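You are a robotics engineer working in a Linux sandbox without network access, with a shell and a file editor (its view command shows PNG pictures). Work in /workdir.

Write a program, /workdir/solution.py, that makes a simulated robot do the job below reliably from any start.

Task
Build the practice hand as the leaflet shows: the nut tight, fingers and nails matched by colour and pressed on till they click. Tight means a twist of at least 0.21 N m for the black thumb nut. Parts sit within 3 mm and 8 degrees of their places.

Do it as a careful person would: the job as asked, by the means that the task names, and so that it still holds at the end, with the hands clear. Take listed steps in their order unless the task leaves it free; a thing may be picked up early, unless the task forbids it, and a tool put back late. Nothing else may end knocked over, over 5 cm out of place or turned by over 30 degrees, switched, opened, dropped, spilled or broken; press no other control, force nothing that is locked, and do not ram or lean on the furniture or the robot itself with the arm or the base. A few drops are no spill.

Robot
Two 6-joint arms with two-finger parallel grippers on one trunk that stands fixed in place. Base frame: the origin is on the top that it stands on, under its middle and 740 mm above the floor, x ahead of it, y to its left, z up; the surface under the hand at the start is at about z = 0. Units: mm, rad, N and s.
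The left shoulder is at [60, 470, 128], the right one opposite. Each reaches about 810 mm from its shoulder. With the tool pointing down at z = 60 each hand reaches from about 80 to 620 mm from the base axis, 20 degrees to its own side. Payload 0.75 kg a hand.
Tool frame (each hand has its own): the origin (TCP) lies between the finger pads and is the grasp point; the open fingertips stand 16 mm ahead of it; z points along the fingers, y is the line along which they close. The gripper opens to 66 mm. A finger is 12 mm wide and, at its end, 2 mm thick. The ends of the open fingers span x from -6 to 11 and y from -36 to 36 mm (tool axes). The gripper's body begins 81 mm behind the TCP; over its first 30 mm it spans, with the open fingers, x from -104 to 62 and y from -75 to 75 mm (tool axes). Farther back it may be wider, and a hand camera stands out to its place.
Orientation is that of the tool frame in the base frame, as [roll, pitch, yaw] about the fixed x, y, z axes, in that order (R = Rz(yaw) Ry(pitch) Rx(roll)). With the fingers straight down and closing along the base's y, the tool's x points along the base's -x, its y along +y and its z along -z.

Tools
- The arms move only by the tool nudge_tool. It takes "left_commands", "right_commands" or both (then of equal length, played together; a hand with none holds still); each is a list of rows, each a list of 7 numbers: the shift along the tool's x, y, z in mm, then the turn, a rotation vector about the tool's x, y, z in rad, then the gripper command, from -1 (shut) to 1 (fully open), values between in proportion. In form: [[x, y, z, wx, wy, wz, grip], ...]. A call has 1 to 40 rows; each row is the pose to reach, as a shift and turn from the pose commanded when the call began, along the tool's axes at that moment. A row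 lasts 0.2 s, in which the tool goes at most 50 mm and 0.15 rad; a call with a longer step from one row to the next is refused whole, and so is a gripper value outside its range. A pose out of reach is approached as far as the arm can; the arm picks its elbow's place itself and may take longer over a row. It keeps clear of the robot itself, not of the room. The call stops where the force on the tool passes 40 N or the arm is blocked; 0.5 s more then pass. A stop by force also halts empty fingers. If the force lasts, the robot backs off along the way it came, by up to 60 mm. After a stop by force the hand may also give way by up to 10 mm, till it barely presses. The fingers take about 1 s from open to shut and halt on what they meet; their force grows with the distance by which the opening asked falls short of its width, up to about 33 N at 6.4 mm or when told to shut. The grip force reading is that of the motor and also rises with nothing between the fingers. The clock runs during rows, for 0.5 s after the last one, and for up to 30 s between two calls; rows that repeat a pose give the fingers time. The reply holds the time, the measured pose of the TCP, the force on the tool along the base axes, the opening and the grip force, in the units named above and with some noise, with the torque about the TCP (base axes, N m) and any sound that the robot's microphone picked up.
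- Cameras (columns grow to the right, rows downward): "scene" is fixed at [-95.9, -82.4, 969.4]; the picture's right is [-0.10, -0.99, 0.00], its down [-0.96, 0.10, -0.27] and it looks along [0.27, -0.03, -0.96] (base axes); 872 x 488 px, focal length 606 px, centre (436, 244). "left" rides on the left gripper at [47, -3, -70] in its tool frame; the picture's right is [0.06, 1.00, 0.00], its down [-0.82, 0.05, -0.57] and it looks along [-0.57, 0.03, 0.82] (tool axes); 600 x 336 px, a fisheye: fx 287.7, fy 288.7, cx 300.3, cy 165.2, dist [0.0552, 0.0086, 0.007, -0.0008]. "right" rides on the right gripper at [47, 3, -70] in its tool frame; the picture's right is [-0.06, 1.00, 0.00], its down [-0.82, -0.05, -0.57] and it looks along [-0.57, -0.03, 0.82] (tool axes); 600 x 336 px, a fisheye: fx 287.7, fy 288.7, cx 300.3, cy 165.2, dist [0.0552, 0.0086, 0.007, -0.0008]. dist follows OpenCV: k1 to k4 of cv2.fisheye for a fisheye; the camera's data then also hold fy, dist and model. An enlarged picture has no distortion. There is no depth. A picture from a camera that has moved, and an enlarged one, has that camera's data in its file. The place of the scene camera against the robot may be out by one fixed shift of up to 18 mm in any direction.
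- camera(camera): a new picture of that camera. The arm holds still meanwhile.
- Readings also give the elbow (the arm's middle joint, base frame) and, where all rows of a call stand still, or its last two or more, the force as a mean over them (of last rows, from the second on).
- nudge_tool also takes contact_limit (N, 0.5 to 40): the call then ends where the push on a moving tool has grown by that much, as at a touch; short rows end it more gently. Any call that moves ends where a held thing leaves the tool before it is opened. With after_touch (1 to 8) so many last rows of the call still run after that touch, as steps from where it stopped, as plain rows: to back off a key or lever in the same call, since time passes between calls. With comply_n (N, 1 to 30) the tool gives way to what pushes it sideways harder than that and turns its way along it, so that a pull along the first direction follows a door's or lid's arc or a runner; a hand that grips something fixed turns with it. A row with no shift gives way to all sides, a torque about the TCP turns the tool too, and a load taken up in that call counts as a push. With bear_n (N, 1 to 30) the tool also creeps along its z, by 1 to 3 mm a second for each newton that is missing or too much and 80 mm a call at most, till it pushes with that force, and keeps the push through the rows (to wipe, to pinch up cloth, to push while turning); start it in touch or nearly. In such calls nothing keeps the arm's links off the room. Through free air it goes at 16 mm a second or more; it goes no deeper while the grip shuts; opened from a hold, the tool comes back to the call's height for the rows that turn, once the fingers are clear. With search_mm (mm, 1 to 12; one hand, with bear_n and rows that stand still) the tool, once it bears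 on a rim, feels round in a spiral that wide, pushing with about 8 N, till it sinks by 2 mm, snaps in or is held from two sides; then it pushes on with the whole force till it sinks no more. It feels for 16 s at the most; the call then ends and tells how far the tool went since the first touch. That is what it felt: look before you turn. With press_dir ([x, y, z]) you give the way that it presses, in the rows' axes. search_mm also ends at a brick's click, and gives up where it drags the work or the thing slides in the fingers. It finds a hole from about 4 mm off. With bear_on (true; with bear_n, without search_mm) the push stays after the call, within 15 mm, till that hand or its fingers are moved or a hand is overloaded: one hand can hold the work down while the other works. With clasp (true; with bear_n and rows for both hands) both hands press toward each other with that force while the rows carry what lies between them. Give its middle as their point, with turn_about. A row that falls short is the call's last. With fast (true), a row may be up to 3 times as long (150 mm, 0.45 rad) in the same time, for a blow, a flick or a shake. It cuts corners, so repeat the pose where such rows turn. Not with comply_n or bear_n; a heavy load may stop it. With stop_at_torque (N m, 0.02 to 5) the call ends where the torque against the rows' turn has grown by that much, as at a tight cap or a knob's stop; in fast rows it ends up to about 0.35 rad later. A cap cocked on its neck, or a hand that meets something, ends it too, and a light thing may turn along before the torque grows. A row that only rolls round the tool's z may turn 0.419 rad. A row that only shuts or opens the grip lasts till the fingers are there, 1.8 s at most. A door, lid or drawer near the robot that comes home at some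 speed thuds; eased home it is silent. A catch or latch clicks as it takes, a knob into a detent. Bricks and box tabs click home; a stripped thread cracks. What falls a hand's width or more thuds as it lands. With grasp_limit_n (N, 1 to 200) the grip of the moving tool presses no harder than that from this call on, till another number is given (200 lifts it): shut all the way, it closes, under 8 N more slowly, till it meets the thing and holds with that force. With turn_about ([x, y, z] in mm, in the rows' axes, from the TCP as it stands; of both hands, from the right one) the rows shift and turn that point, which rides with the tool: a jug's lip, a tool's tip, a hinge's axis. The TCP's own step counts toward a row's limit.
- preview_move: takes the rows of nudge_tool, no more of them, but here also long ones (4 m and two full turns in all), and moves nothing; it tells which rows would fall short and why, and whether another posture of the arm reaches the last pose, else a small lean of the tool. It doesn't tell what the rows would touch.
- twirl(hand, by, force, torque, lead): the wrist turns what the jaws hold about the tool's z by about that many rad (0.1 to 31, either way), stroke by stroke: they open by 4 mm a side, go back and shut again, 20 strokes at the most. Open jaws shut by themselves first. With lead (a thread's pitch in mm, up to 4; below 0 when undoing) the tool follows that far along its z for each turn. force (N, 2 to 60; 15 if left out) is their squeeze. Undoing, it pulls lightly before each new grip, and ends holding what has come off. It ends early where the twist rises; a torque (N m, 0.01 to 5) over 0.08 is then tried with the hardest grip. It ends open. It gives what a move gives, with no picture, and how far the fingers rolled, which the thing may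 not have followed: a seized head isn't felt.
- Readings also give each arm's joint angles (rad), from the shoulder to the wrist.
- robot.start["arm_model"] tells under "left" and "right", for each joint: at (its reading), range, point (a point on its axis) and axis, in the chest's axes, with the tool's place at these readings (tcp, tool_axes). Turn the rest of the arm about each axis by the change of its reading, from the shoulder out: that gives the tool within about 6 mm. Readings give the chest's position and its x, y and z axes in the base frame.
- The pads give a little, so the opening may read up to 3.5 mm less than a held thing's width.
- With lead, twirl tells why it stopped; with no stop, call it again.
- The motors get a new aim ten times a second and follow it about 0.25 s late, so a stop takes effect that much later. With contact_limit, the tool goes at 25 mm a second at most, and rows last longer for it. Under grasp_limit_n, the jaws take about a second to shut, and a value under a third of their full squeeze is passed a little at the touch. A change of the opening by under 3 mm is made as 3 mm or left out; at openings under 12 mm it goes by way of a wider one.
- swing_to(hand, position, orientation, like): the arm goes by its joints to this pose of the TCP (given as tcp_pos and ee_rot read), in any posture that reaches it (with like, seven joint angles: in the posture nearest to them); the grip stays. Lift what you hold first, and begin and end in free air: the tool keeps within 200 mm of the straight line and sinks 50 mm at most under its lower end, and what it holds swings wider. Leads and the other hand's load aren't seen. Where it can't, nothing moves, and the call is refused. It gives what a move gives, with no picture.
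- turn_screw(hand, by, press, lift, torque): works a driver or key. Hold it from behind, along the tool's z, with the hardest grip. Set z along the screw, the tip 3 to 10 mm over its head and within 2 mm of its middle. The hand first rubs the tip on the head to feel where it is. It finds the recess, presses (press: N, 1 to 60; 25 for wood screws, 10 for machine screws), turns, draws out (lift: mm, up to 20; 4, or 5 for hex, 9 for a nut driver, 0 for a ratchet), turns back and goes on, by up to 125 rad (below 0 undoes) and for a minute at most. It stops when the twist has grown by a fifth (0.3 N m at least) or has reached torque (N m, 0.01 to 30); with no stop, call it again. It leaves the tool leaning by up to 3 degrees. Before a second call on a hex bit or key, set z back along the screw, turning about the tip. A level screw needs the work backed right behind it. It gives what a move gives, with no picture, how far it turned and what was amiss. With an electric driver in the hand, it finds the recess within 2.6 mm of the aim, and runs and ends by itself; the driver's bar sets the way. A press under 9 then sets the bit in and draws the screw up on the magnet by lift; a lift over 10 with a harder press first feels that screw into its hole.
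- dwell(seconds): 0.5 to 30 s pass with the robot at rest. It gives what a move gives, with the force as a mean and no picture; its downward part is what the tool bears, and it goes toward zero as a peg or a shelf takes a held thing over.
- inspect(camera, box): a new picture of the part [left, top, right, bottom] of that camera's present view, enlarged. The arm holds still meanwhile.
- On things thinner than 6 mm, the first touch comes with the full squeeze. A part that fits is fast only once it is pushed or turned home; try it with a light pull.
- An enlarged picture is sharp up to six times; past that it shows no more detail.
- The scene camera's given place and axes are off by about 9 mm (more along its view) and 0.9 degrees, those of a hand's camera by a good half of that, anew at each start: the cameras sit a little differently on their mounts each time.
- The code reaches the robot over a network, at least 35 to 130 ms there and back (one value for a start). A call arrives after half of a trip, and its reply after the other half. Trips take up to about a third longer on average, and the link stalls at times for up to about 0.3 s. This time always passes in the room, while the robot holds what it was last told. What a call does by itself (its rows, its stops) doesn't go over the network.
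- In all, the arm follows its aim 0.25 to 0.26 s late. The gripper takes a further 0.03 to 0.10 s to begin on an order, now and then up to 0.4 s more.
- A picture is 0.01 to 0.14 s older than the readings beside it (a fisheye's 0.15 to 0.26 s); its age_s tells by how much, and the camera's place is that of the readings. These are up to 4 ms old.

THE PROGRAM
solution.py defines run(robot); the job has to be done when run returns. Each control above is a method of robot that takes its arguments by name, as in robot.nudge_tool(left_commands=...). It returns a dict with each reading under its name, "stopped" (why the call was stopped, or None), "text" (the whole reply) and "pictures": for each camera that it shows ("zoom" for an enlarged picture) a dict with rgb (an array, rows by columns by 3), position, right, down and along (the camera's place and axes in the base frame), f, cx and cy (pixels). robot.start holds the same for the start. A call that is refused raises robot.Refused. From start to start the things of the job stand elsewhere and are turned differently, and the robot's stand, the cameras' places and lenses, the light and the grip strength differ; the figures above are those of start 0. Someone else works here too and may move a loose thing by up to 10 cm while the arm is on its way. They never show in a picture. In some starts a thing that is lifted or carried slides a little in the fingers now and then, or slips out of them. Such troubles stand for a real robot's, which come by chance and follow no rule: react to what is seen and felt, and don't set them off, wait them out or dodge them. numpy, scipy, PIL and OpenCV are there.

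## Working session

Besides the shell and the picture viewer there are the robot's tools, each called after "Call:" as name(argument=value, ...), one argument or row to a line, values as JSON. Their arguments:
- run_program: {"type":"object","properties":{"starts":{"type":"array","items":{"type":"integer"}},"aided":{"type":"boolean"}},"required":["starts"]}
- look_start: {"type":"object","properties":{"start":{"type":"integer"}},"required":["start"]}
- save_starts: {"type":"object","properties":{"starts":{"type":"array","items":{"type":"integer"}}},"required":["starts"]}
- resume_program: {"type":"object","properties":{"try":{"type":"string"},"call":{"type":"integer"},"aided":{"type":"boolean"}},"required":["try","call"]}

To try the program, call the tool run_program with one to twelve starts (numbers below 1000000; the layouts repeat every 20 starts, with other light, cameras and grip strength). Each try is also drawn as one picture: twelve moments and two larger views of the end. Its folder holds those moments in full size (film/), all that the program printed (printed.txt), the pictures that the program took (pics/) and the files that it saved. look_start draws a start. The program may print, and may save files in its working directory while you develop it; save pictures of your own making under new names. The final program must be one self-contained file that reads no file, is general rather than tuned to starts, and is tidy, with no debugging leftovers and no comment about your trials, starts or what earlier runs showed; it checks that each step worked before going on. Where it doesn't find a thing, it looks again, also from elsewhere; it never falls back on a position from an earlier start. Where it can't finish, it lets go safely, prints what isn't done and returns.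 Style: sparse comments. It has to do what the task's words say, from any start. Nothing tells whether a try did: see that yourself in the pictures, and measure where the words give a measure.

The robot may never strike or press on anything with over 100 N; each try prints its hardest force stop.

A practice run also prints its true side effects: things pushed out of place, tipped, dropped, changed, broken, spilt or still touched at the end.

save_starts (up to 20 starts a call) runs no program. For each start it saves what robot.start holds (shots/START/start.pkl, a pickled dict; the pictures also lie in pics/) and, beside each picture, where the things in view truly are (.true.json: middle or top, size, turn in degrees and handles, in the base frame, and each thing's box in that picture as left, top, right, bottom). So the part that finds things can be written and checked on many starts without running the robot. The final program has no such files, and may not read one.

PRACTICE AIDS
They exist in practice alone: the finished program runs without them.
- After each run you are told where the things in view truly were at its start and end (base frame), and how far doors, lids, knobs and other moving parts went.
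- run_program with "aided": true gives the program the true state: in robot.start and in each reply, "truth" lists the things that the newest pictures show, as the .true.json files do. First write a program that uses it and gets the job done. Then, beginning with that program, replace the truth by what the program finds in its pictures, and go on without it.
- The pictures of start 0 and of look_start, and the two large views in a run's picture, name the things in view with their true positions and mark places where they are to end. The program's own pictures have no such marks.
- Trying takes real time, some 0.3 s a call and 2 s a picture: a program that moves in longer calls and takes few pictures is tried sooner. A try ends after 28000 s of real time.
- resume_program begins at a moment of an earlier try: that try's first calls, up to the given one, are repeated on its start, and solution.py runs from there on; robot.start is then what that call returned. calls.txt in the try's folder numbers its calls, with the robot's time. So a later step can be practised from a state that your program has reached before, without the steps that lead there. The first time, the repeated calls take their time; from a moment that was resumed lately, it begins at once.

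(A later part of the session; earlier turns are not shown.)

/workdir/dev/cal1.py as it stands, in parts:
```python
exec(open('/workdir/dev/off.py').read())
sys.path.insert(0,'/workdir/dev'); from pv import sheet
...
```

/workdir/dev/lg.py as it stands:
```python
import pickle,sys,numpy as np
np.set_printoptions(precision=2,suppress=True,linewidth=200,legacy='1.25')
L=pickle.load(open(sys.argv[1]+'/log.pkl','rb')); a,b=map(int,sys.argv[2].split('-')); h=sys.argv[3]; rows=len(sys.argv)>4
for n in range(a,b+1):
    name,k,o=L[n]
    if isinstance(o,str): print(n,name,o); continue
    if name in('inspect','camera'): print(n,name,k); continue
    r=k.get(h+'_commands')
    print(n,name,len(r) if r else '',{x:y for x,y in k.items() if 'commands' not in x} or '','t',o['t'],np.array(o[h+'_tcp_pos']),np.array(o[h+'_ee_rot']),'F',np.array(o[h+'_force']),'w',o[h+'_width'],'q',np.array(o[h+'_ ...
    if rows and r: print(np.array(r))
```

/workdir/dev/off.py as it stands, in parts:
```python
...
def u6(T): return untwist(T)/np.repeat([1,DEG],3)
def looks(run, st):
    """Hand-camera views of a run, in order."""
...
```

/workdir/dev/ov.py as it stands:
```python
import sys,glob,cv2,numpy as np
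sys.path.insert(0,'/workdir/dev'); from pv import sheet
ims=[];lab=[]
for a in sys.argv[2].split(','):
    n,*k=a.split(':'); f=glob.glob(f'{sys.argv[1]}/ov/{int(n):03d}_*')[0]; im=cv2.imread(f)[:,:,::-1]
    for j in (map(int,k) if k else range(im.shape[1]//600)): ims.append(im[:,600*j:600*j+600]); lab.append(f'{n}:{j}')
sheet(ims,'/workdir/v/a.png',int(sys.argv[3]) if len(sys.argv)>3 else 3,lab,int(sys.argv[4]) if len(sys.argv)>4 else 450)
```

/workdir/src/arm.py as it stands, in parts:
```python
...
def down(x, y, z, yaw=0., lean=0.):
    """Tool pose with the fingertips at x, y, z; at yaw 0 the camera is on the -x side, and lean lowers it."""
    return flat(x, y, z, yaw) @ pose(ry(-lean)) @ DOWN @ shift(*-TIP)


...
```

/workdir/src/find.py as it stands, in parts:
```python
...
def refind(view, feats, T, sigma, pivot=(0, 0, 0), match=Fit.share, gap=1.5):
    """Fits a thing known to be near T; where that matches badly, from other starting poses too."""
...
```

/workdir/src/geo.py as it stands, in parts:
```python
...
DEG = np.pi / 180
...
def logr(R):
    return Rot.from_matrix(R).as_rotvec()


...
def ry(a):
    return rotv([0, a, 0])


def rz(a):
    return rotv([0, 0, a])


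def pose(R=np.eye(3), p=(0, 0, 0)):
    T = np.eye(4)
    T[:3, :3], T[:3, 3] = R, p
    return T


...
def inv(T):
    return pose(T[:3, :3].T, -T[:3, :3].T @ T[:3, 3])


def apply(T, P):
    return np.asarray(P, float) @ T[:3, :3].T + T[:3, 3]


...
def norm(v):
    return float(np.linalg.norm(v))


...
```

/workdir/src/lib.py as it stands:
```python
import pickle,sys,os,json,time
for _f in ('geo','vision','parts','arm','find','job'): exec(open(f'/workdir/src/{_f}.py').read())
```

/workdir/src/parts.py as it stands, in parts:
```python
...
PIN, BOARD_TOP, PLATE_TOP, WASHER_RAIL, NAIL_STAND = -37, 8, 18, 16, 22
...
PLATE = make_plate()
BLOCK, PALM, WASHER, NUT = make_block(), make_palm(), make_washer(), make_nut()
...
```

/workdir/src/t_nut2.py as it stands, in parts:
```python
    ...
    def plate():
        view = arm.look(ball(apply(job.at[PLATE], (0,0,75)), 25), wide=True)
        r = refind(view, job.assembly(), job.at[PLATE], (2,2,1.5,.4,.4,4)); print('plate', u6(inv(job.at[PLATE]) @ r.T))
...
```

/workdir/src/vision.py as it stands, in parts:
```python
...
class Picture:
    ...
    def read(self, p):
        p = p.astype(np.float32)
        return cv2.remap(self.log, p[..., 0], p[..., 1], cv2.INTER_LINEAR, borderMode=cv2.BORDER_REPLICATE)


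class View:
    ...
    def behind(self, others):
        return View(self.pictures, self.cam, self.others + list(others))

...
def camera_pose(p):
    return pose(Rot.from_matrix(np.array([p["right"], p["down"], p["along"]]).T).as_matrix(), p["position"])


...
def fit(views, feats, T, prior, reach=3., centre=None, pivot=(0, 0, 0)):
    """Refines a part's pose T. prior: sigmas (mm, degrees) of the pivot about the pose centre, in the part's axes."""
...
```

```bash
cd /workdir/dev; cat > blk1.py <<'E'
exec(open('/workdir/dev/off.py').read())
run=sys.argv[1]
V,S=looks(run,run+'/st_pink_block.pkl'); plate=S['at']['plate']; held=None
for o in V:
    if not (44<o['width']<47 and len(o['pics'])==3 and o['call']<int(sys.argv[2])): continue
    view=o['view']
    if held is None: held=inv(down(1,0,8.8,np.pi,-25*DEG))
    b=refind(view,BLOCK.features,o['tool']@held,np.repeat([2,3],3)); b=fit([view],BLOCK.features,b.T,np.repeat([5,5],3),1); held=inv(o['tool'])@b.T
    v2=view.behind([(BLOCK.features,b.T)])
    p=refind(v2,PLATE.features,plate,(2,2,1.5,.4,.4,.6),(0,0,80)); plate=p.T
    p2=fit([v2],PLATE.features,p.T,(5,5,5,3,3,3),1,pivot=(0,0,80))
    out=[]
    for P in (p,p2):
        R=inv(P.T)@b.T; out.append(f"studhole top {apply(R,(18.5,0,20))} bottom {apply(R,(18.5,0,0))[:2]} pinhole {apply(R,(-18.5,0,0))[:2]-[PIN,0]} rot {u6(R)[3:]}")
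    print(o['call'],plate[:3,3],u6(plate)[3:],'\n    ',out[0],'\n    ',out[1])
E
python3 blk1.py 050_start5 205; grep -iE "plate|block" ../runs/050_start5/printed.txt | head
```

```text
54 [304.94 -34.31  -1.04] [ 0.25 -0.1  -0.83] 
     studhole top [ -0.93  -0.14 104.47] bottom [-1.14 -0.04] pinhole [-1.14 -0.07] rot [0.28 0.61 0.05] 
     studhole top [ -0.93  -0.13 104.48] bottom [-1.15 -0.04] pinhole [-1.14 -0.07] rot [0.28 0.61 0.05]
62 [305.17 -34.38  -1.07] [ 0.13 -0.12 -0.81] 
     studhole top [  0.99   0.34 102.52] bottom [0.95 0.43] pinhole [0.95 0.49] rot [ 0.26  0.12 -0.09] 
     studhole top [  1.17   0.4  102.37] bottom [1.1  0.49] pinhole [1.1  0.53] rot [ 0.24  0.19 -0.07]
77 [305.17 -34.37  -0.96] [ 0.23 -0.15 -0.83] 
     studhole top [-0.92  0.74 91.59] bottom [-0.86  0.67] pinhole [-0.86  0.75] rot [-0.19 -0.19 -0.13] 
     studhole top [-0.92  0.74 91.59] bottom [-0.86  0.67] pinhole [-0.86  0.75] rot [-0.19 -0.19 -0.13]
83 [305.24 -34.16  -1.11] [ 0.21 -0.14 -0.81] 
     studhole top [ 0.68  0.32 82.85] bottom [0.73 0.28] pinhole [0.73 0.48] rot [-0.12 -0.16 -0.31] 
     studhole top [ 0.67  0.32 82.85] bottom [0.73 0.27] pinhole [0.73 0.47] rot [-0.12 -0.16 -0.31]
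94 [305.15 -34.38  -0.97] [ 0.25 -0.15 -0.86] 
     studhole top [ 0.01  0.24 92.07] bottom [0.18 0.21] pinhole [0.18 0.2 ] rot [-0.09 -0.48  0.02] 
     studhole top [ 0.01  0.24 92.06] bottom [0.18 0.21] pinhole [0.18 0.2 ] rot [-0.09 -0.48  0.02]
100 [305.54 -34.66  -1.14] [ 0.21 -0.12 -0.86] 
     studhole top [ 0.66  0.3  84.73] bottom [0.72 0.33] pinhole [0.72 0.36] rot [ 0.1  -0.16 -0.04] 
     studhole top [ 0.66  0.3  84.73] bottom [0.72 0.33] pinhole [0.72 0.36] rot [ 0.1  -0.16 -0.04]
122 [306.14 -34.68  -0.96] [ 0.2  -0.17 -0.87] 
     studhole top [ 0.64  0.8  90.44] bottom [0.77 0.82] pinhole [0.77 1.02] rot [ 0.03 -0.36 -0.32] 
     studhole top [ 0.64  0.8  90.44] bottom [0.77 0.82] pinhole [0.77 1.02] rot [ 0.03 -0.36 -0.32]
128 [306.19 -34.69  -0.92] [ 0.2  -0.11 -0.84] 
     studhole top [ 0.64  0.54 84.77] bottom [0.75 0.53] pinhole [0.75 0.67] rot [-0.03 -0.33 -0.22] 
     studhole top [ 0.64  0.54 84.77] bottom [0.75 0.53] pinhole [0.75 0.67] rot [-0.03 -0.33 -0.22]
143 [306.47 -35.1   -0.95] [ 0.22 -0.17 -0.87] 
     studhole top [ 0.26  0.81 91.04] bottom [0.44 0.84] pinhole [0.44 1.07] rot [ 0.09 -0.51 -0.36] 
     studhole top [ 0.26  0.81 91.05] bottom [0.44 0.84] pinhole [0.44 1.07] rot [ 0.09 -0.51 -0.36]
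148 [306.63 -34.82  -0.81] [ 0.21 -0.15 -0.86] 
     studhole top [ 0.73  0.85 84.03] bottom [0.75 0.76] pinhole [0.75 0.66] rot [-0.27 -0.06  0.15] 
     studhole top [ 0.74  0.85 84.03] bottom [0.76 0.76] pinhole [0.76 0.66] rot [-0.27 -0.05  0.15]
159 [306.47 -34.84  -0.97] [ 0.22 -0.16 -0.88] 
     studhole top [ 0.72 -0.28 90.56] bottom [ 0.78 -0.16] pinhole [ 0.78 -0.21] rot [ 0.34 -0.17  0.08] 
     studhole top [ 0.72 -0.28 90.56] bottom [ 0.78 -0.16] pinhole [ 0.78 -0.21] rot [ 0.34 -0.17  0.08]
165 [306.75 -34.9   -0.89] [ 0.04 -0.15 -0.78] 
     studhole top [ 0.79  0.29 82.82] bottom [0.86 0.38] pinhole [0.86 0.13] rot [ 0.24 -0.19  0.39] 
     studhole top [ 0.79  0.29 82.81] bottom [0.86 0.38] pinhole [0.86 0.12] rot [ 0.25 -0.19  0.39]
181 [307.1  -35.41  -0.94] [ 0.19 -0.18 -0.9 ] 
     studhole top [ 0.65  0.84 93.18] bottom [0.78 0.82] pinhole [0.78 0.97] rot [-0.07 -0.37 -0.24] 
     studhole top [ 0.65  0.84 93.19] bottom [0.78 0.82] pinhole [0.78 0.97] rot [-0.08 -0.37 -0.24]
196 [307.6  -35.19  -0.52] [ 0.2  -0.16 -0.86] 
     studhole top [ 0.62 -0.32 86.12] bottom [ 0.8  -0.39] pinhole [ 0.8  -0.46] rot [-0.2  -0.52  0.11] 
     studhole top [ 0.62 -0.32 86.12] bottom [ 0.8 -0.4] pinhole [ 0.8  -0.46] rot [-0.21 -0.52  0.11]
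Once more: the pink block could not be picked up.
Once more: the pink block could not be picked up.
Once more: the pink block could not be picked up.
Once more: the pink block could not be picked up.
Once more: the pink block could not be picked up.
Left out: the pink block could not be fitted.
Not done: pink block, palm, washer, thumb nut, blue finger, green finger, yellow finger, orange finger, pink finger, blue nail, green nail, yellow nail, orange nail, pink nail.
```

```bash
cd /workdir/runs; python3 - <<'E'
exec(open('/workdir/dev/off.py').read())
for run in sorted(glob.glob('/workdir/runs/050_*')):
  L=pickle.load(open(run+'/log.pkl','rb'))
  for side in ('left','right'):
    D=[];tt=[]
    for i in range(1,len(L)-1):
        n,k,r=L[i]
        if n=='inspect' and k['camera']==side and L[i-1][0]=='nudge_tool' and isinstance(L[i-1][2],dict):
            s=side; p=r['pictures']['zoom']; c0=camera_pose(p); pr=L[i-1][2]
            T=pose(Rot.from_euler('xyz',pr[s+'_ee_rot']).as_matrix(),pr[s+'_tcp_pos'])
            gm=pose(ry(-35.08*DEG)@rz(np.pi/2),(47,-2.7*(1 if s=='left' else -1),-70)); gm[:3,:3]=rz(-3.425*DEG*(1 if s=='left' else -1))@gm[:3,:3]
            U=c0@inv(gm)
            D.append(np.r_[U[:3,3]-T[:3,3],logr(U[:3,:3]@T[:3,:3].T)/DEG,u6(inv(T)@U)]); tt.append(pr['t'])
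    if len(D)<8: continue
    D=np.array(D); mad=lambda A:1.48*np.median(np.abs(A-np.median(A,0)),0)
    print(run[-7:],side,len(D),'base',np.median(D[:,:6],0),'sd',mad(D[:,:6]),'| tool sd',mad(D[:,6:9]), 'step sd',mad(np.diff(D[:,:3],axis=0))/1.41)
    if run.endswith('t5') and side=='left': print(np.c_[tt,D[:,:6]][:32])
print(L[-1][2].keys()); print([l[2].keys() for l in L if l[0]=='inspect'][-1])
E
```

```text
_start0 left 31 base [-0.2   0.12  0.35 -0.03 -0.04 -0.01] sd [0.21 0.23 0.15 0.04 0.03 0.03] | tool sd [0.25 0.18 0.13] step sd [0.15 0.15 0.16]
_start0 right 117 base [ 0.27  0.25 -0.41 -0.03 -0.04 -0.02] sd [0.27 0.23 0.18 0.04 0.04 0.04] | tool sd [0.38 0.38 0.17] step sd [0.2  0.18 0.15]
_start1 left 14 base [-0.19  0.44  0.3  -0.02 -0.04  0.01] sd [0.19 0.18 0.21 0.05 0.04 0.03] | tool sd [0.23 0.24 0.15] step sd [0.22 0.19 0.18]
_start1 right 18 base [ 0.24 -0.02 -0.48 -0.02 -0.04 -0.  ] sd [0.15 0.37 0.12 0.06 0.06 0.04] | tool sd [0.24 0.32 0.16] step sd [0.09 0.29 0.13]
start10 left 30 base [ 0.01  0.38  0.39 -0.05 -0.    0.  ] sd [0.24 0.13 0.24 0.04 0.04 0.04] | tool sd [0.25 0.16 0.25] step sd [0.28 0.1  0.14]
start10 right 112 base [ 0.4  -0.02 -0.44 -0.04  0.    0.01] sd [0.25 0.26 0.15 0.03 0.05 0.05] | tool sd [0.36 0.45 0.15] step sd [0.18 0.26 0.18]
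start16 left 29 base [-0.05  0.1   0.28 -0.12  0.03  0.02] sd [0.24 0.22 0.19 0.02 0.06 0.06] | tool sd [0.17 0.18 0.22] step sd [0.22 0.19 0.22]
start16 right 104 base [ 0.25 -0.14 -0.37 -0.13  0.02  0.03] sd [0.26 0.27 0.21 0.05 0.04 0.05] | tool sd [0.27 0.35 0.19] step sd [0.21 0.23 0.15]
start18 left 30 base [ 0.14  0.27  0.29 -0.02 -0.03 -0.05] sd [0.27 0.21 0.18 0.05 0.05 0.05] | tool sd [0.21 0.15 0.18] step sd [0.16 0.2  0.18]
start18 right 109 base [ 0.31 -0.2  -0.39 -0.02 -0.04 -0.07] sd [0.27 0.28 0.21 0.05 0.03 0.04] | tool sd [0.37 0.35 0.21] step sd [0.16 0.22 0.22]
_start2 left 32 base [ 0.45  0.15  0.38 -0.01  0.05 -0.01] sd [0.21 0.17 0.15 0.03 0.04 0.05] | tool sd [0.22 0.21 0.17] step sd [0.13 0.2  0.15]
_start2 right 104 base [-0.17 -0.46 -0.46 -0.01  0.05  0.  ] sd [0.32 0.22 0.19 0.04 0.04 0.04] | tool sd [0.32 0.27 0.2 ] step sd [0.17 0.21 0.16]
_start3 left 33 base [-0.08  0.1   0.33  0.09  0.02 -0.05] sd [0.25 0.15 0.2  0.05 0.04 0.04] | tool sd [0.2  0.21 0.2 ] step sd [0.11 0.17 0.25]
_start3 right 36 base [ 0.16  0.53 -0.41  0.07  0.02  0.18] sd [0.15 0.25 0.16 0.05 0.04 0.13] | tool sd [0.19 0.27 0.17] step sd [0.14 0.23 0.2 ]
_start4 left 31 base [ 0.28  0.28  0.41 -0.04  0.06 -0.03] sd [0.22 0.23 0.19 0.04 0.05 0.04] | tool sd [0.23 0.29 0.14] step sd [0.18 0.19 0.16]
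_start4 right 113 base [ 0.16 -0.43 -0.56 -0.02  0.04 -0.04] sd [0.27 0.3  0.17 0.03 0.04 0.04] | tool sd [0.43 0.39 0.18] step sd [0.21 0.2  0.21]
_start5 left 137 base [ 0.63  0.23  0.41  0.03 -0.06 -0.05] sd [0.21 0.19 0.2  0.04 0.03 0.04] | tool sd [0.23 0.28 0.23] step sd [0.15 0.19 0.23]
[[ 12.9    0.35   0.05   0.31   0.    -0.14  -0.07]
 [ 17.2    0.39   0.17   0.15  -0.01  -0.07  -0.02]
 [ 24.2    0.35   0.62   0.3    0.03  -0.07  -0.1 ]
 [ 34.4    0.06  -0.18   0.65   0.03  -0.14  -0.11]
 [ 41.7    0.01   0.49   0.25  -0.03  -0.09  -0.11]
 [ 93.6    0.47   0.33   0.51   0.04  -0.11  -0.1 ]
 [ 95.5    0.36   0.23   0.37   0.01  -0.07  -0.07]
 [106.4    0.19   0.65   0.29   0.08  -0.12  -0.11]
 [116.3    0.59   0.01   0.41  -0.01  -0.06  -0.11]
 [130.     0.91  -0.02   0.31  -0.03  -0.1   -0.06]
 [157.9    0.71   0.07   0.58   0.05  -0.1   -0.07]
 [166.4    0.78   0.44   0.41   0.08  -0.05   0.02]
 [187.7    0.45   0.48   0.51   0.04  -0.11  -0.  ]
 [196.2    0.86   0.03   0.28   0.01   0.    -0.14]
 [246.6    0.93   0.43   0.59   0.07  -0.09  -0.03]
 [255.1    0.63   0.42   0.51   0.02  -0.07  -0.04]
 [287.1    0.75   0.13   0.38   0.1   -0.08  -0.  ]
 [292.9    0.62   0.4    0.17   0.02  -0.04  -0.13]
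 [314.2    0.66   0.41   0.33  -0.03  -0.05  -0.05]
 [322.6    0.6    0.58  -0.28   0.19  -0.06   0.05]
 [355.5    0.74   0.3    0.55   0.07  -0.05  -0.06]
 [387.8    0.85   0.22   0.24   0.02  -0.05  -0.08]
 [411.4    0.36  -0.37   2.17  -0.26  -0.12  -0.18]
 [415.     0.61   0.16   0.69  -0.02  -0.02  -0.04]
 [419.5    0.91   0.55   0.49   0.    -0.01  -0.02]
 [423.1    0.63   0.08   0.11   0.04  -0.03  -0.01]
 [426.     0.97   0.3    0.86   0.04  -0.06  -0.03]
 [430.4    0.71   0.29   0.34   0.08  -0.1   -0.03]
 [456.1    0.77  -0.01   0.57   0.03  -0.08  -0.01]
 [460.4    0.36   0.36   0.63   0.03  -0.07  -0.08]
 [464.3    0.81   0.39   0.36   0.01  -0.06  -0.09]
 [467.2    0.77   0.15   0.35  -0.03  -0.06  -0.02]]
_start6 left 33 base [-0.18  0.24  0.31 -0.01 -0.04  0.01] sd [0.26 0.19 0.2  0.03 0.04 0.04] | tool sd [0.21 0.24 0.19] step sd [0.27 0.18 0.25]
_start6 right 44 base [ 0.05 -1.4  -0.74  0.   -0.06 -0.  ] sd [0.2  0.24 0.29 0.03 0.05 0.03] | tool sd [0.22 0.19 0.19] step sd [0.27 0.23 0.21]
_start7 left 29 base [-0.13  0.17  0.45  0.02 -0.07  0.02] sd [0.26 0.17 0.17 0.04 0.03 0.05] | tool sd [0.32 0.09 0.21] step sd [0.16 0.12 0.15]
_start7 right 129 base [ 0.34  0.36 -0.58  0.02 -0.07  0.03] sd [0.25 0.25 0.24 0.04 0.04 0.04] | tool sd [0.48 0.38 0.25] step sd [0.18 0.18 0.19]
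_start8 left 31 base [ 0.35  0.12  0.39 -0.    0.04  0.03] sd [0.24 0.18 0.16 0.03 0.05 0.05] | tool sd [0.29 0.17 0.13] step sd [0.24 0.24 0.15]
_start8 right 34 base [ 0.01 -0.45 -0.41 -0.04  0.04  0.02] sd [0.21 0.29 0.27 0.05 0.03 0.06] | tool sd [0.44 0.22 0.23] step sd [0.17 0.21 0.26]
dict_keys(['stopped', 'text', 't', 'left_tcp_pos', 'left_ee_rot', 'left_force', 'left_torque', 'left_width', 'left_grasp_force', 'left_joint angles', 'left_elbow', 'right_tcp_pos', 'right_ee_rot', 'right_force', 'right_torque', 'right_width', 'right_grasp_force', 'right_joint angles', 'right_elbow', "right joints allow a turn about the tool's z of", 'chest position', 'chest axes', 'stops so far'])
dict_keys(['stopped', 'text', '0.61 times; it has an f, cx and cy of its own', 'pictures'])
```

```bash
cd /workdir/runs; cat > ../dev/bias.py <<'E'
exec(open('/workdir/dev/off.py').read())
def data(run,side):
    L=pickle.load(open(run+'/log.pkl','rb')); out=[]
    for i in range(1,len(L)-1):
        n,k,r=L[i]
        if n=='inspect' and k['camera']==side and L[i-1][0]=='nudge_tool' and isinstance(L[i-1][2],dict):
            s=side; p=r['pictures']['zoom']; c0=camera_pose(p); pr=L[i-1][2]
            T=pose(Rot.from_euler('xyz',pr[s+'_ee_rot']).as_matrix(),pr[s+'_tcp_pos'])
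            gm=pose(ry(-35.08*DEG)@rz(np.pi/2),(47,-2.7*(1 if s=='left' else -1),-70)); gm[:3,:3]=rz(-3.425*DEG*(1 if s=='left' else -1))@gm[:3,:3]
            rows=np.array(L[i-1][1].get(s+'_commands',[[0]*7]*4))
            slow=len(rows)>3 and np.linalg.norm(np.diff(rows[-4:,:3],axis=0),axis=1).max()<4 and np.abs(np.diff(rows[-4:,3:6],axis=0)).max()<.02
            out.append((T,c0@inv(gm),pr['t'],slow,np.array(pr[s+'_joint angles'])))
    return out
if __name__=='__main__':
  for side in ('left','right'):
    for run in sorted(glob.glob('/workdir/runs/050_*')):
        d=data(run,side)
        if len(d)<25: continue
        e=np.array([U[:3,3]-T[:3,3] for T,U,*_ in d]); A=np.array([np.c_[np.eye(3),T[:3,:3]] for T,*_ in d])
        r=least_squares(lambda x:np.r_[(A@x-e).ravel()/.17,x/2],np.zeros(6),loss='soft_l1'); res=A@r.x-e
        er=np.array([logr(U[:3,:3]@T[:3,:3].T)/DEG for T,U,*_ in d])
        r2=least_squares(lambda x:np.r_[(A@x-er).ravel()/.04,x/.5],np.zeros(6),loss='soft_l1')
        slow=np.array([x[3] for x in d])
        print(side,run[-7:],len(d),'base',r.x[:3],'tool',r.x[3:],'res',1.48*np.median(np.abs(res),0),'slow',slow.sum(),1.48*np.median(np.abs(res[slow]),0),'rot',r2.x)
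E
python3 ../dev/bias.py
```

```text
left _start0 31 base [-0.24  0.01  0.24] tool [ 0.19 -0.15 -0.05] res [0.16 0.14 0.14] slow 4 [0.12 0.11 0.18] rot [-0.02 -0.04 -0.01 -0.01 -0.02  0.  ]
left start10 30 base [-0.07  0.36  0.2 ] tool [ 0.23 -0.07 -0.09] res [0.18 0.12 0.2 ] slow 4 [0.28 0.08 0.37] rot [-0.05 -0.    0.02 -0.01 -0.02  0.02]
left start16 29 base [-0.22  0.05  0.15] tool [ 0.29 -0.14 -0.02] res [0.15 0.15 0.2 ] slow 5 [0.09 0.09 0.24] rot [-0.13  0.04  0.08 -0.02 -0.    0.06]
left start18 30 base [0.09 0.18 0.07] tool [ 0.24 -0.21 -0.16] res [0.17 0.13 0.23] slow 4 [0.25 0.26 0.14] rot [-0.02 -0.03 -0.05 -0.01 -0.01 -0.01]
left _start2 32 base [0.3  0.04 0.41] tool [ 0.22 -0.06  0.11] res [0.12 0.13 0.14] slow 4 [0.11 0.09 0.22] rot [-0.01  0.04 -0.01 -0.   -0.02 -0.  ]
left _start3 33 base [-0.34  0.    0.49] tool [ 0.18 -0.19  0.22] res [0.1  0.11 0.18] slow 6 [0.11 0.08 0.28] rot [ 0.08  0.   -0.02 -0.01 -0.03  0.03]
left _start4 31 base [0.15 0.26 0.32] tool [ 0.2  -0.11 -0.01] res [0.11 0.19 0.16] slow 5 [0.07 0.19 0.25] rot [-0.03  0.05 -0.05  0.01 -0.03 -0.01]
left _start5 137 base [0.54 0.09 0.1 ] tool [ 0.29 -0.16 -0.2 ] res [0.14 0.18 0.2 ] slow 7 [0.16 0.29 0.19] rot [ 0.04 -0.07 -0.06  0.   -0.01 -0.01]
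left _start6 33 base [-0.25  0.08  0.07] tool [ 0.3  -0.18 -0.17] res [0.19 0.17 0.17] slow 2 [0.14 0.13 0.23] rot [-0.01 -0.05  0.01 -0.   -0.01 -0.  ]
left _start7 29 base [-0.23  0.07  0.22] tool [ 0.29 -0.17 -0.13] res [0.19 0.11 0.16] slow 4 [0.3  0.05 0.06] rot [ 0.02 -0.07  0.08 -0.04 -0.01  0.05]
left _start8 31 base [0.25 0.04 0.09] tool [ 0.26 -0.11 -0.21] res [0.18 0.14 0.16] slow 5 [0.16 0.28 0.16] rot [-0.02  0.03  0.03  0.01 -0.02 -0.  ]
right _start0 117 base [ 0.28  0.25 -0.35] tool [0.26 0.1  0.07] res [0.16 0.15 0.16] slow 12 [0.2  0.2  0.23] rot [-0.03 -0.04 -0.03  0.01 -0.02 -0.01]
right start10 112 base [ 0.39  0.01 -0.53] tool [ 0.23  0.13 -0.08] res [0.15 0.16 0.15] slow 10 [0.16 0.14 0.15] rot [-0.04  0.   -0.01  0.   -0.02 -0.02]
right start16 104 base [ 0.3  -0.09 -0.28] tool [0.25 0.14 0.09] res [0.19 0.16 0.2 ] slow 9 [0.23 0.39 0.2 ] rot [-0.13  0.02  0.02  0.   -0.02 -0.02]
right start18 109 base [ 0.33 -0.18 -0.27] tool [0.25 0.03 0.12] res [0.14 0.13 0.22] slow 10 [0.13 0.15 0.11] rot [-0.02 -0.04 -0.11  0.   -0.02 -0.04]
right _start2 104 base [-0.16 -0.36 -0.47] tool [ 0.22  0.17 -0.04] res [0.17 0.18 0.16] slow 10 [0.16 0.16 0.24] rot [-0.01  0.04 -0.   -0.   -0.02 -0.  ]
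right _start3 36 base [-0.    0.35 -0.11] tool [ 0.29 -0.03  0.31] res [0.15 0.18 0.16] slow 0 [nan nan nan] rot [ 0.08  0.01  0.12  0.   -0.01 -0.06]
right _start4 113 base [ 0.14 -0.39 -0.61] tool [ 0.24  0.09 -0.05] res [0.17 0.17 0.17] slow 11 [0.1  0.1  0.19] rot [-0.03  0.05 -0.1   0.   -0.02 -0.07]
right _start6 44 base [ 0.36  0.34 -0.22] tool [1.48 0.25 1.13] res [0.16 0.17 0.15] slow 0 [nan nan nan] rot [-0.01 -0.05 -0.03  0.02 -0.01 -0.02]
right _start7 129 base [ 0.27  0.41 -0.56] tool [ 0.24  0.15 -0.01] res [0.17 0.17 0.18] slow 12 [0.22 0.18 0.17] rot [ 0.03 -0.08  0.02 -0.   -0.02 -0.01]
right _start8 34 base [-0.07 -0.36 -0.47] tool [ 0.26  0.12 -0.13] res [0.11 0.17 0.23] slow 2 [0.21 0.17 0.14] rot [-0.04  0.04  0.01 -0.   -0.01 -0.02]
numpy/_core/fromnumeric.py:3860: RuntimeWarning: Mean of empty slice.
  return _methods._mean(a, axis=axis, dtype=dtype,
numpy/_core/_methods.py:136: RuntimeWarning: invalid value encountered in divide
  ret = um.true_divide(
```

```bash
cd /workdir/runs; grep -n "STOP" 050_start2/notes.txt | head -3; grep -n "STOP" 050_start7/notes.txt | head -3;  grep -n "STOP" 050_start8/notes.txt | head -3; n=$(grep -n "STOP" 050_start2/notes.txt | head -1 | cut -d: -f1); sed -n $((n-42)),$((n+2))p 050_start2/notes.txt | cut -c1-190 | grep -v "^  grip"
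```

```text
69:STOP 97 nudge_tool stopped in row 5 (left hand): the held thing left the tool; the commanded pose is now the measured one
184:STOP 296 nudge_tool stopped in row 6 (right hand): the torque grew by the amount asked; the commanded pose is now the measured one
311:STOP 549 nudge_tool stopped in row 7 (right hand): the force on the tool passed its limit at 40 N (the readings are from after the
166:STOP 305 nudge_tool stopped in row 40 (right hand): the torque grew by the amount asked; the commanded pose is now the measured on
286:STOP 512 nudge_tool stopped in row 5 (right hand): the held thing left the tool; the commanded pose is now the measured one
341:STOP 595 nudge_tool stopped in row 5 (right hand): the held thing left the tool; the commanded pose is now the measured one
187:STOP 312 nudge_tool stopped in row 36 (right hand): the torque grew by the amount asked; the commanded pose is now the measured on
256:STOP 469 nudge_tool stopped in row 11 (right hand): the force on the tool passed its limit at 42 N (the readings are from after th
276:STOP 507 nudge_tool stopped in row 4 (right hand): the force on the tool passed its limit at 40 N (the readings are from after the
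  ov1 search pink block floor 14 (array([125.2 , 193.08,  17.73]), 86.3, 0.1, 0.77, False)
  ov2 pink block 0.87 d [-0.09 -0.04 -0.22 -0.04 -0.23  0.03] edge 119/119 hole 33/56
  settle True 2 [0.31 0.63] [-0.2   0.02  0.26] [[-3, -29, -16, -1, 2, -4], [2, 1, 0, 4, 9, 2]]
    sink [125.18 193.98  16.48] [ 0.9 -3.   5.8] 60.1
    sink [124.98 194.32  15.31] [ 0.5 -0.7  4. ] 60.1
  descend [ 1.65 -0.03]
  ov3 pink block 0.92 d [-0.07  0.04  0.12  0.05 -0.06  0.03] edge 99/99 hole 43/56
picked pink block width 45.0 tip in part [ 1.57 -0.04  7.93] tilt 25.1 camera x 0.91
  ov4 pink block 0.94 d [-0.01 -0.01 -0.05 -0.03  0.12  0.01] edge 98/98 hole 46/56
  ov5 asm 0.93 d [-0.03  0.29 -0.86  0.09  0.19 -0.01] edge 92/92 post 82/82 top 30/40 stud 8/14
  settle True 4 [0.59 1.68] [ 0.   -0.1   0.37] [[-2, -36, -16, 1, -2, -2], [3, -11, 1, 6, 8, 3]]
  ov6 pink block 0.93 d [ 0.    0.   -0.    0.02 -0.03 -0.  ] edge 98/98 hole 45/56
  ov7 asm 0.94 d [ 0.03 -0.04 -1.    0.13  0.1   0.01] edge 91/92 post 82/82 top 30/40 stud 9/11
  settle True 1 [ 0.32 -0.93] [0.15 0.14 0.05] [[-2, -37, -15, 1, -3, -3], [3, -12, 2, 7, 7, 2]]
    sink [317.38 -34.66  81.99] [ 1.85 -5.92  4.26] 45.0
    sink [317.35 -34.95  73.08] [ 1.42 -4.76  4.58] 45.0
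    sink [317.14 -34.68  64.78] [ 1.08 -3.12  4.27] 45.0
    sink [317.1  -34.25  57.34] [ 0.94 -4.09  4.48] 45.0
    sink [317.27 -35.25  49.41] [ 0.92 -4.37  4.91] 45.0
    sink [316.83 -34.54  41.08] [ 0.85 -4.73  4.42] 45.0
    sink [317.29 -35.24  32.65] [ 0.17 -2.69  5.55] 45.0
    sink [317.26 -35.38  25.55] [ 0.69 -6.33  6.65] 45.0
  lower -0.7 [ 0.69 -6.33  6.65]
  ov8 asm 0.83 d [-0.42  0.19  0.93 -0.28 -0.27  0.06] edge 140/140 post 111/166 top 43/60 stud 31/31 pin 25/25
  ov9 pink block 0.87 d [ 0.5  -0.48  0.81  0.24 -0.01 -0.22] edge 119/119 hole 4/23
offset pink block [ 0.5  -0.43  0.81  0.24 -0.01 -0.22] clicked False
== palm call 80 cpu 14
  ov10 search palm floor 13 (array([280.63, 182.9 ,  19.08]), 3.7, 0.3, 0.99, False)
  ov11 palm 0.84 d [-0.31 -0.09 -0.22 -0.    0.17 -0.03] hole 56/56 edge 64/112 peg 104/111 tab 89/93
  settle True 1 [0.41 1.37] [-0.2  -0.07  0.14] [[-3, -30, -15, 3, -4, -6], [2, -1, 2, 9, 6, 0]]
    sink [342.6  178.66  15.62] [ 1.5 -2.7  6. ] 64.1
    sink [342.16 179.05  13.77] [-0.2 -0.4  4.9] 64.1
  descend [ 0.18 -0.22]
  ov12 palm 0.75 d [-1.    0.06 -0.11  0.04 -0.09  1.21] hole 56/56 edge 36/88 peg 59/69 tab 41/43
picked palm width 49.7 tip in part [11.28 -0.08  6.12] tilt 25.0 camera x 0.91
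STOP 97 nudge_tool stopped in row 5 (left hand): the held thing left the tool; the commanded pose is now the measured one
EXC insert Slip('the palm slipped out') call 97 tips [array([344.57, 181.92, 108.2 ]), array([ 308.35, -420.1 ,  232.08])]
```

```bash
cd /workdir/runs; n=$(grep -n "^== blue_finger" 050_start8/notes.txt | head -1 | cut -d: -f1); sed -n $n,$((n+48))p 050_start8/notes.txt | cut -c1-190 | grep -v "^  grip"; cat 050_start8/printed.txt | head
```

```text
== blue_finger call 348 cpu 33
  ov51 search blue finger floor 6 (array([ 327.47, -212.86,   16.28]), -90.9, 0.0, 1.0, 'blue')
  ov52 blue finger 0.87 d [ 0.08  0.04 -0.19 -0.    0.14  0.06] dot 24/24 slot 25/26 edge 81/100
  settle True 2 [0.61 0.71] [-0.01  0.14 -0.16] [[-2, -30, -9, -3, -6, -2], [2, -1, 5, 3, 2, 5]]
    sink [ 328.09 -204.41   17.69] [1.6 2.3 6.3] 32.4
    sink [ 328.06 -204.21   16.69] [0.7 1.3 5.1] 32.4
  descend [0.66 0.4 ]
  ov53 blue finger 0.91 d [-0.34 -0.03  1.28 -0.63  0.4  -0.76] dot 24/24 slot 24/26 edge 70/80
picked blue finger width 18.2 tip in part [12.24  0.05  7.72] tilt 0.8 camera x -1.0
  ov54 blue finger 0.85 d [ 0.1   0.04 -0.12  0.76 -0.09  0.07] dot 24/24 slot 26/26 edge 62/81
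  ov55 asm 0.83 d [-0.26  0.79  1.51 -0.11  0.38 -0.36] edge 64/120 post 44/44 top 4/15 pin 13/25 hole 28/28 peg 129/132 tab 115/116
  ov56 palm 0.89 d [-0.03  0.06  0.14  0.07 -0.09  0.1 ] hole 28/28 edge 34/62 peg 127/132 tab 112/115
  ov57 blue finger 0.76 d [ 0.09 -0.04 -0.19 -0.04  0.85 -0.03] dot 24/24 slot 26/26 edge 50/81
  ov58 asm 0.82 d [ 0.06  0.19 -0.43 -0.28 -0.19 -0.09] edge 90/129 post 42/42 top 8/17 pin 21/25 hole 28/28 peg 68/70 tab 60/65 face 5/16
  settle True 1 [0.87 0.69] [ 0.1  -0.11 -0.15] [[-2, -39, -10, -3, -4, -4], [1, -5, 2, 3, 5, 4]]
  ov59 blue finger 0.31 d [ 1.82 -0.25  2.29  0.79  0.72 -2.17] dot 16/24 slot 5/26 edge 20/81
  ov60 blue finger 0.85 d [-0.98  0.06  0.3  -1.07 16.8  -0.01] dot 21/24 slot 26/26 edge 59/75
  ov61 asm 0.79 d [ 0.15  0.18  0.07 -0.08  0.05  0.  ] edge 79/131 post 41/41 top 4/15 pin 25/25 hole 28/28 tab 68/74 peg 68/70 face 4/16
  settle True 5 [0.5 2.2] [ 0.18 -0.    0.04] [[-1, -33, -8, -3, -7, -7], [3, 6, 7, 2, 3, 3]]
    sink [306.43   8.09  58.13] [ 5.6  5.9 19.1] 18.2
  touch [ 0.66 -0.6   6.67] 19.1
  settle True 1 [0.22 1.83] [ 0.1  -0.19  0.11] [[-1, -32, -7, -3, -8, -7], [2, 8, 8, 3, 3, 3]]
    sink [306.04   8.45  62.23] [ 3.3  3.5 21.2] 18.2
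  touch [ 1.16 -0.49 10.74] 21.2
  settle True 9 [0.62 1.42] [ 0.15 -0.15  0.  ] [[-1, -24, -6, -4, -12, -9], [4, 21, 9, 2, 0, 1]]
    sink [305.7    7.92  61.34] [ 3.3  2.2 27.5] 18.2
  touch [0.92 0.1  9.78] 27.5
  settle True 6 [ 0.69 -0.24] [-0.06 -0.16  0.03] [[0, -23, -6, -5, -11, -5], [4, 22, 9, 0, 1, 4]]
    sink [305.83   8.08  59.93] [ 3.   2.3 25.3] 18.2
  touch [ 0.94 -0.06  8.47] 25.3
  settle True 3 [ 0.3  -0.32] [-0.27  0.17  0.05] [[0, -23, -6, -4, -14, -7], [5, 22, 10, 1, -1, 3]]
    sink [306.71   6.38  60.33] [ 3.8  0.7 28.7] 18.2
  touch [-1.    0.1   8.91] 28.7
  settle True 3 [ 0.52 -1.07] [-0.02  0.21  0.13] [[0, -24, -7, -6, -13, -6], [4, 20, 8, -1, -1, 3]]
    sink [306.22   7.05  59.75] [ 2.3  2.  25. ] 18.2
  touch [-0.12  0.17  8.26] 25.0
    push 5 [306.24   7.13  59.43] [-3.6 -6.7 21.2] 18.2
    push 8 [306.39   7.93  58.72] [-1.4 -1.9 20.8] 18.2
    push 11 [306.23   8.12  58.32] [ 5.4  8.8 30.5] 18.2
  ov62 blue finger 0.39 d [-1.35  0.46 -2.41  0.96  7.21 -1.17] dot 4/24 slot 17/26 edge 28/75
  ov63 blue finger 0.84 d [-2.32 -0.02  4.24  0.58 18.12  0.03] dot 20/24 slot 20/20 edge 49/62
  ov64 asm 0.74 d [-0.26  1.42 -0.33  0.24 -0.06  0.07] edge 83/112 post 24/25 top 5/10 pin 6/25 hole 28/28 peg 42/57 tab 29/35 face 11/16
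plug False [-5.25  0.12 15.51 -0.2  17.97  0.11]
  ov65 blue finger 0.33 d [ 1.83  0.02  1.05 -0.27  3.82  0.17] dot 16/24 slot 0/16 edge 16/56
  ov66 blue finger 1.00 d [ 1.5  -0.08 -2.59  0.49 14.81  0.29] edge 36/36
Once more: the hand on the plate was not recognised.
Once more: the blue finger is held askew.
^^^^^^^^^^^^^^^^^^^^^^^^^^^^^^^^^^^^^^^^^^^^^^^^^^^^^^^^^^^^^^^^^^^
  File "solution.py", line 742, in play
    return all(self.send(rows[k:k + 40]) for k in range(0, len(rows), 40))
  File "solution.py", line 742, in <genexpr>
    return all(self.send(rows[k:k + 40]) for k in range(0, len(rows), 40))
               ~~~~~~~~~^^^^^^^^^^^^^^^^
  File "solution.py", line 699, in send
    reply = self.take(self.robot.nudge_tool(**self.rows(path), **options))
```

```bash
cd /workdir/runs; for r in 2 7; do echo START $r; grep -E "^== |finger [01]\.[0-9]+ d|^plug|touch|settle|STOP" 050_start$r/notes.txt | awk '/^== blue_finger/{f=1} f' | cut -c1-150 | awk '/^==/{buf=$0"\n"; next} {buf=buf $0 "\n"} /finger 0\.[0-3]/{if(!d){printf "%s",buf; d=1; n=9; next}} d&&n>0{print; n--}'; done
```

```text
START 2
== green_finger call 394 cpu 40
  ov71 green finger 0.81 d [ 0.04  0.16 -0.05  0.07  0.05 -0.04] dot 23/24 slot 26/26 edge 89/121
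  settle True 1 [0.3  0.88] [0.5  0.18 0.26] [[-1, -26, -14, -5, -5, 2], [4, 1, 3, 0, 6, 7]]
  ov72 green finger 0.82 d [ 0.64  0.09  0.98 -0.14  0.21  0.97] dot 24/24 slot 26/26 edge 71/98
  ov73 green finger 0.78 d [ 0.1  -0.01 -0.12  0.23 -0.   -0.06] dot 23/24 slot 26/26 edge 66/97
  ov76 green finger 0.86 d [-0.11  0.    0.09 -0.17  0.01 -0.03] dot 24/24 slot 26/26 edge 77/97
  settle True 2 [0.33 1.9 ] [-0.09 -0.21 -0.05] [[-1, -29, -11, -3, -8, -2], [2, -5, 7, 4, 4, 5]]
  ov78 green finger 0.43 d [ 0.98  0.47  1.07 -0.13  4.72  0.92] dot 16/24 slot 6/26 edge 41/95
  ov79 green finger 0.93 d [-0.43 -0.07 -0.54 -0.51 14.05 -1.4 ] dot 23/24 slot 26/26 edge 86/95
  settle False 12 [0.58 2.67] [ 0.34 -0.03  0.07] [[3, -9, -8, -4, -24, -7], [8, 29, 12, 3, -6, 1]]
  touch [ 0.68 -0.06  8.78] 27.0
  settle True 1 [ 0.36 -0.62] [-0.27  0.08 -0.05] [[3, -10, -7, -3, -26, -8], [9, 27, 15, 4, -7, 1]]
  touch [-0.66 -0.24  8.64] 31.5
  settle True 2 [ 0.54 -0.85] [-0.13  0.15  0.1 ] [[3, -12, -6, -3, -27, -8], [8, 24, 17, 4, -8, 1]]
  touch [0.03 0.31 8.5 ] 25.3
  ov81 green finger 0.18 d [ 0.28  0.49  1.    0.59 -2.1  -1.22] dot 0/24 slot 14/26 edge 11/91
  ov82 green finger 0.75 d [-1.13 -0.13 14.61  1.47 13.92 -0.34] dot 21/24 slot 17/17 edge 47/72
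plug False [-2.66  0.75 14.57  0.76 14.04 -0.13]
  ov84 green finger 0.23 d [ 1.34 -0.1   2.23 -0.13  5.46  0.05] dot 15/24 slot 0/7 edge 6/61
  ov85 green finger 0.92 d [-4.59  0.28 -0.51 -0.22 19.51  2.8 ] edge 35/38
  settle True 9 [ 0.34 -1.31] [-0.09  0.16  0.09] [[-2, -30, -12, -2, -6, -2], [2, -6, 5, 6, 7, 4]]
  ov87 green finger 0.74 d [-0.18  0.43  1.88 -0.09  3.17 -0.39] edge 20/27
  settle True 11 [1.06 0.58] [-0.12  0.38 -0.37] [[-4, -18, -8, -17, -21, -27], [-1, 14, 13, -14, -3, -15]]
  touch [ 0.93 -1.52  9.88] 24.5
  settle True 2 [0.26 0.96] [ 0.16 -0.03  0.13] [[-5, -18, -7, -18, -23, -26], [-2, 15, 15, -14, -4, -14]]
START 7
== orange_finger call 578 cpu 70
  ov112 orange finger 0.92 d [-0.17 -0.22  0.33 -0.07  0.1   0.03] dot 24/24 slot 26/26 edge 110/123
  settle True 1 [0.2  1.18] [ 0.22 -0.12  0.12] [[-1, -31, -15, -4, -1, -1], [2, 1, -2, 2, 10, 5]]
STOP 595 nudge_tool stopped in row 5 (right hand): the held thing left the tool; the commanded pose is now the measured one
  ov114 orange finger 0.91 d [ 0.07 -0.45 -0.73 -0.08  0.12 -0.02] dot 24/24 slot 26/26 edge 107/123
  settle True 2 [ 0.35 -0.88] [-0.17 -0.27 -0.08] [[-2, -34, -15, -4, 0, -1], [1, -4, -3, 2, 10, 6]]
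  ov115 orange finger 0.94 d [ 0.17 -0.    1.29 -0.6   0.28 -0.64] dot 24/24 slot 26/26 edge 94/103
  ov116 orange finger 0.90 d [ 0.06  0.01 -0.06  0.22  0.02  0.04] dot 24/24 slot 26/26 edge 88/103
  ov119 orange finger 0.92 d [-0.17 -0.03  0.19  0.09  0.05  0.06] dot 24/24 slot 26/26 edge 91/103
  settle True 2 [0.79 1.46] [ 0.06 -0.05 -0.13] [[-2, -31, -13, -3, -5, -2], [1, 2, 1, 3, 7, 5]]
  ov121 orange finger 0.68 d [ 0.95  0.03 -0.98  0.4  11.07 -0.52] dot 23/24 slot 14/26 edge 63/98
  settle True 5 [0.27 1.32] [ 0.16  0.07 -0.1 ] [[-1, -28, -10, -2, -12, -9], [2, 7, 6, 5, 3, 1]]
  touch [ 0.4  -0.21 10.79] 26.0
  ov123 orange finger 0.49 d [ 1.01 -0.07  1.68  0.25 10.36  0.12] dot 13/24 slot 5/26 edge 51/92
  ov124 orange finger 0.82 d [-1.35  0.01  3.48  1.25 14.21  0.  ] dot 18/24 slot 26/26 edge 72/91
plug False [-3.11 -0.03 13.96  0.66 14.3  -0.1 ]
  ov126 orange finger 0.59 d [-0.01 -0.02  0.02  0.02  0.17 -0.03] dot 19/24 slot 26/26 edge 38/91
  ov127 orange finger 0.60 d [-0.06 -0.    0.05  0.14  0.18 -0.03] dot 20/24 slot 26/26 edge 38/91
  settle True 5 [0.9  1.75] [ 0.04 -0.14  0.05] [[0, -29, -10, -3, -11, -9], [3, 5, 5, 3, 3, 0]]
  ov129 orange finger 0.25 d [ 0.62  0.48  1.76 -0.36  2.67  1.41] dot 12/24 slot 0/21 edge 21/88
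  ov130 orange finger 0.57 d [-0.96 -0.07 -0.43 -0.98 14.33 -0.39] dot 17/24 slot 14/14 edge 35/77
  settle True 3 [0.26 2.05] [0.05 0.47 0.02] [[0, -32, -11, -6, -9, -4], [3, 0, 4, 2, 4, 4]]
  touch [ 0.4  -0.21 11.55] 17.5
  ov132 orange finger 0.45 d [1.05 0.67 0.89 0.51 6.32 2.23] dot 15/24 edge 23/60
  ov133 orange finger 0.50 d [ 0.36  0.47 -1.4  -1.2  15.55  1.37] edge 31/62
plug False [-1.56 -0.06 13.64 -1.03 15.28  1.73]
  ov135 orange finger 0.77 d [-0.36 -0.11  0.13 -0.27  0.27  0.21] edge 46/60
  ov138 orange finger 1.00 d [ 1.64 -0.53 -0.26  0.35  1.59 -1.43] edge 69/69
STOP 688 nudge_tool stopped in row 9 (right hand): the force on the tool passed its limit at 47 N (the readings are from after the
```

```bash
cd /workdir/runs; python3 /workdir/dev/ov.py 050_start8 57:1,60:1,63:1,57:0,60:0,63:0 3 480; python3 /workdir/dev/lg.py 050_start8 376-390 right | cut -c1-170
```

```text
376 inspect {'camera': 'right', 'box': [225, 65, 346, 75]}
377 inspect {'camera': 'right', 'box': [0, 0, 600, 336]}
378 nudge_tool 10  t 766.1 [268.9   7.6  75.9] [-3.13  0.02 -0.99] F [ 5.4 11.6 11.4] w 18.2 q [ 1.15  0.62  0.    1.15  0.01  1.35 -1.  ] 
379 inspect {'camera': 'right', 'box': [194, 123, 375, 133]}
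380 inspect {'camera': 'right', 'box': [231, 57, 350, 67]}
381 inspect {'camera': 'right', 'box': [0, 0, 600, 336]}
382 nudge_tool 12  t 771.6 [272.7   3.7  78.7] [-3.14  0.31 -0.99] F [ 0.8 -1.8 10. ] w 18.2 q [ 1.04  0.52  0.    1.35  0.3   1.14 -1.21] 
383 nudge_tool 10  t 774.2 [272.8   3.6  78.4] [-3.14  0.31 -0.99] F [ 2.6  1.9 13.1] w 18.2 q [ 1.04  0.52  0.    1.35  0.3   1.14 -1.21] 
384 nudge_tool 10  t 776.9 [273.1   4.1  77.3] [-3.13  0.32 -1.  ] F [ 7.9  6.6 16.8] w 18.2 q [ 1.04  0.52  0.    1.35  0.31  1.13 -1.22] 
385 nudge_tool 10  t 779.5 [271.9   4.2  77.1] [-3.13  0.32 -0.99] F [ 4.3  6.  17.1] w 18.2 q [ 1.04  0.52  0.    1.36  0.31  1.13 -1.22] 
386 nudge_tool 10  t 782.1 [271.6   3.9  77.1] [-3.14  0.31 -0.99] F [ 4.6  6.6 18.5] w 18.2 q [ 1.04  0.53  0.    1.35  0.31  1.13 -1.22] 
387 nudge_tool 6  t 784.0 [272.    4.3  72.1] [-3.13  0.32 -0.99] F [ 5.6  5.9 19.1] w 18.2 q [ 1.04  0.53  0.    1.36  0.31  1.11 -1.22] 
388 nudge_tool 11  t 786.8 [271.9   3.3  76.7] [-3.14  0.31 -0.99] F [ 4.8  5.2 18.5] w 18.2 q [ 1.04  0.52  0.    1.36  0.3   1.13 -1.22] 
389 nudge_tool 6  t 788.6 [271.6   4.6  76.2] [-3.13  0.32 -0.99] F [ 3.3  3.5 21.2] w 18.2 q [ 1.04  0.52  0.    1.36  0.31  1.12 -1.23] 
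390 nudge_tool 11  t 791.5 [272.3   1.6  77.1] [ 3.14  0.31 -0.99] F [ 4.3  2.3 19.8] w 18.2 q [ 1.04  0.52  0.    1.36  0.3   1.14 -1.22] 
```

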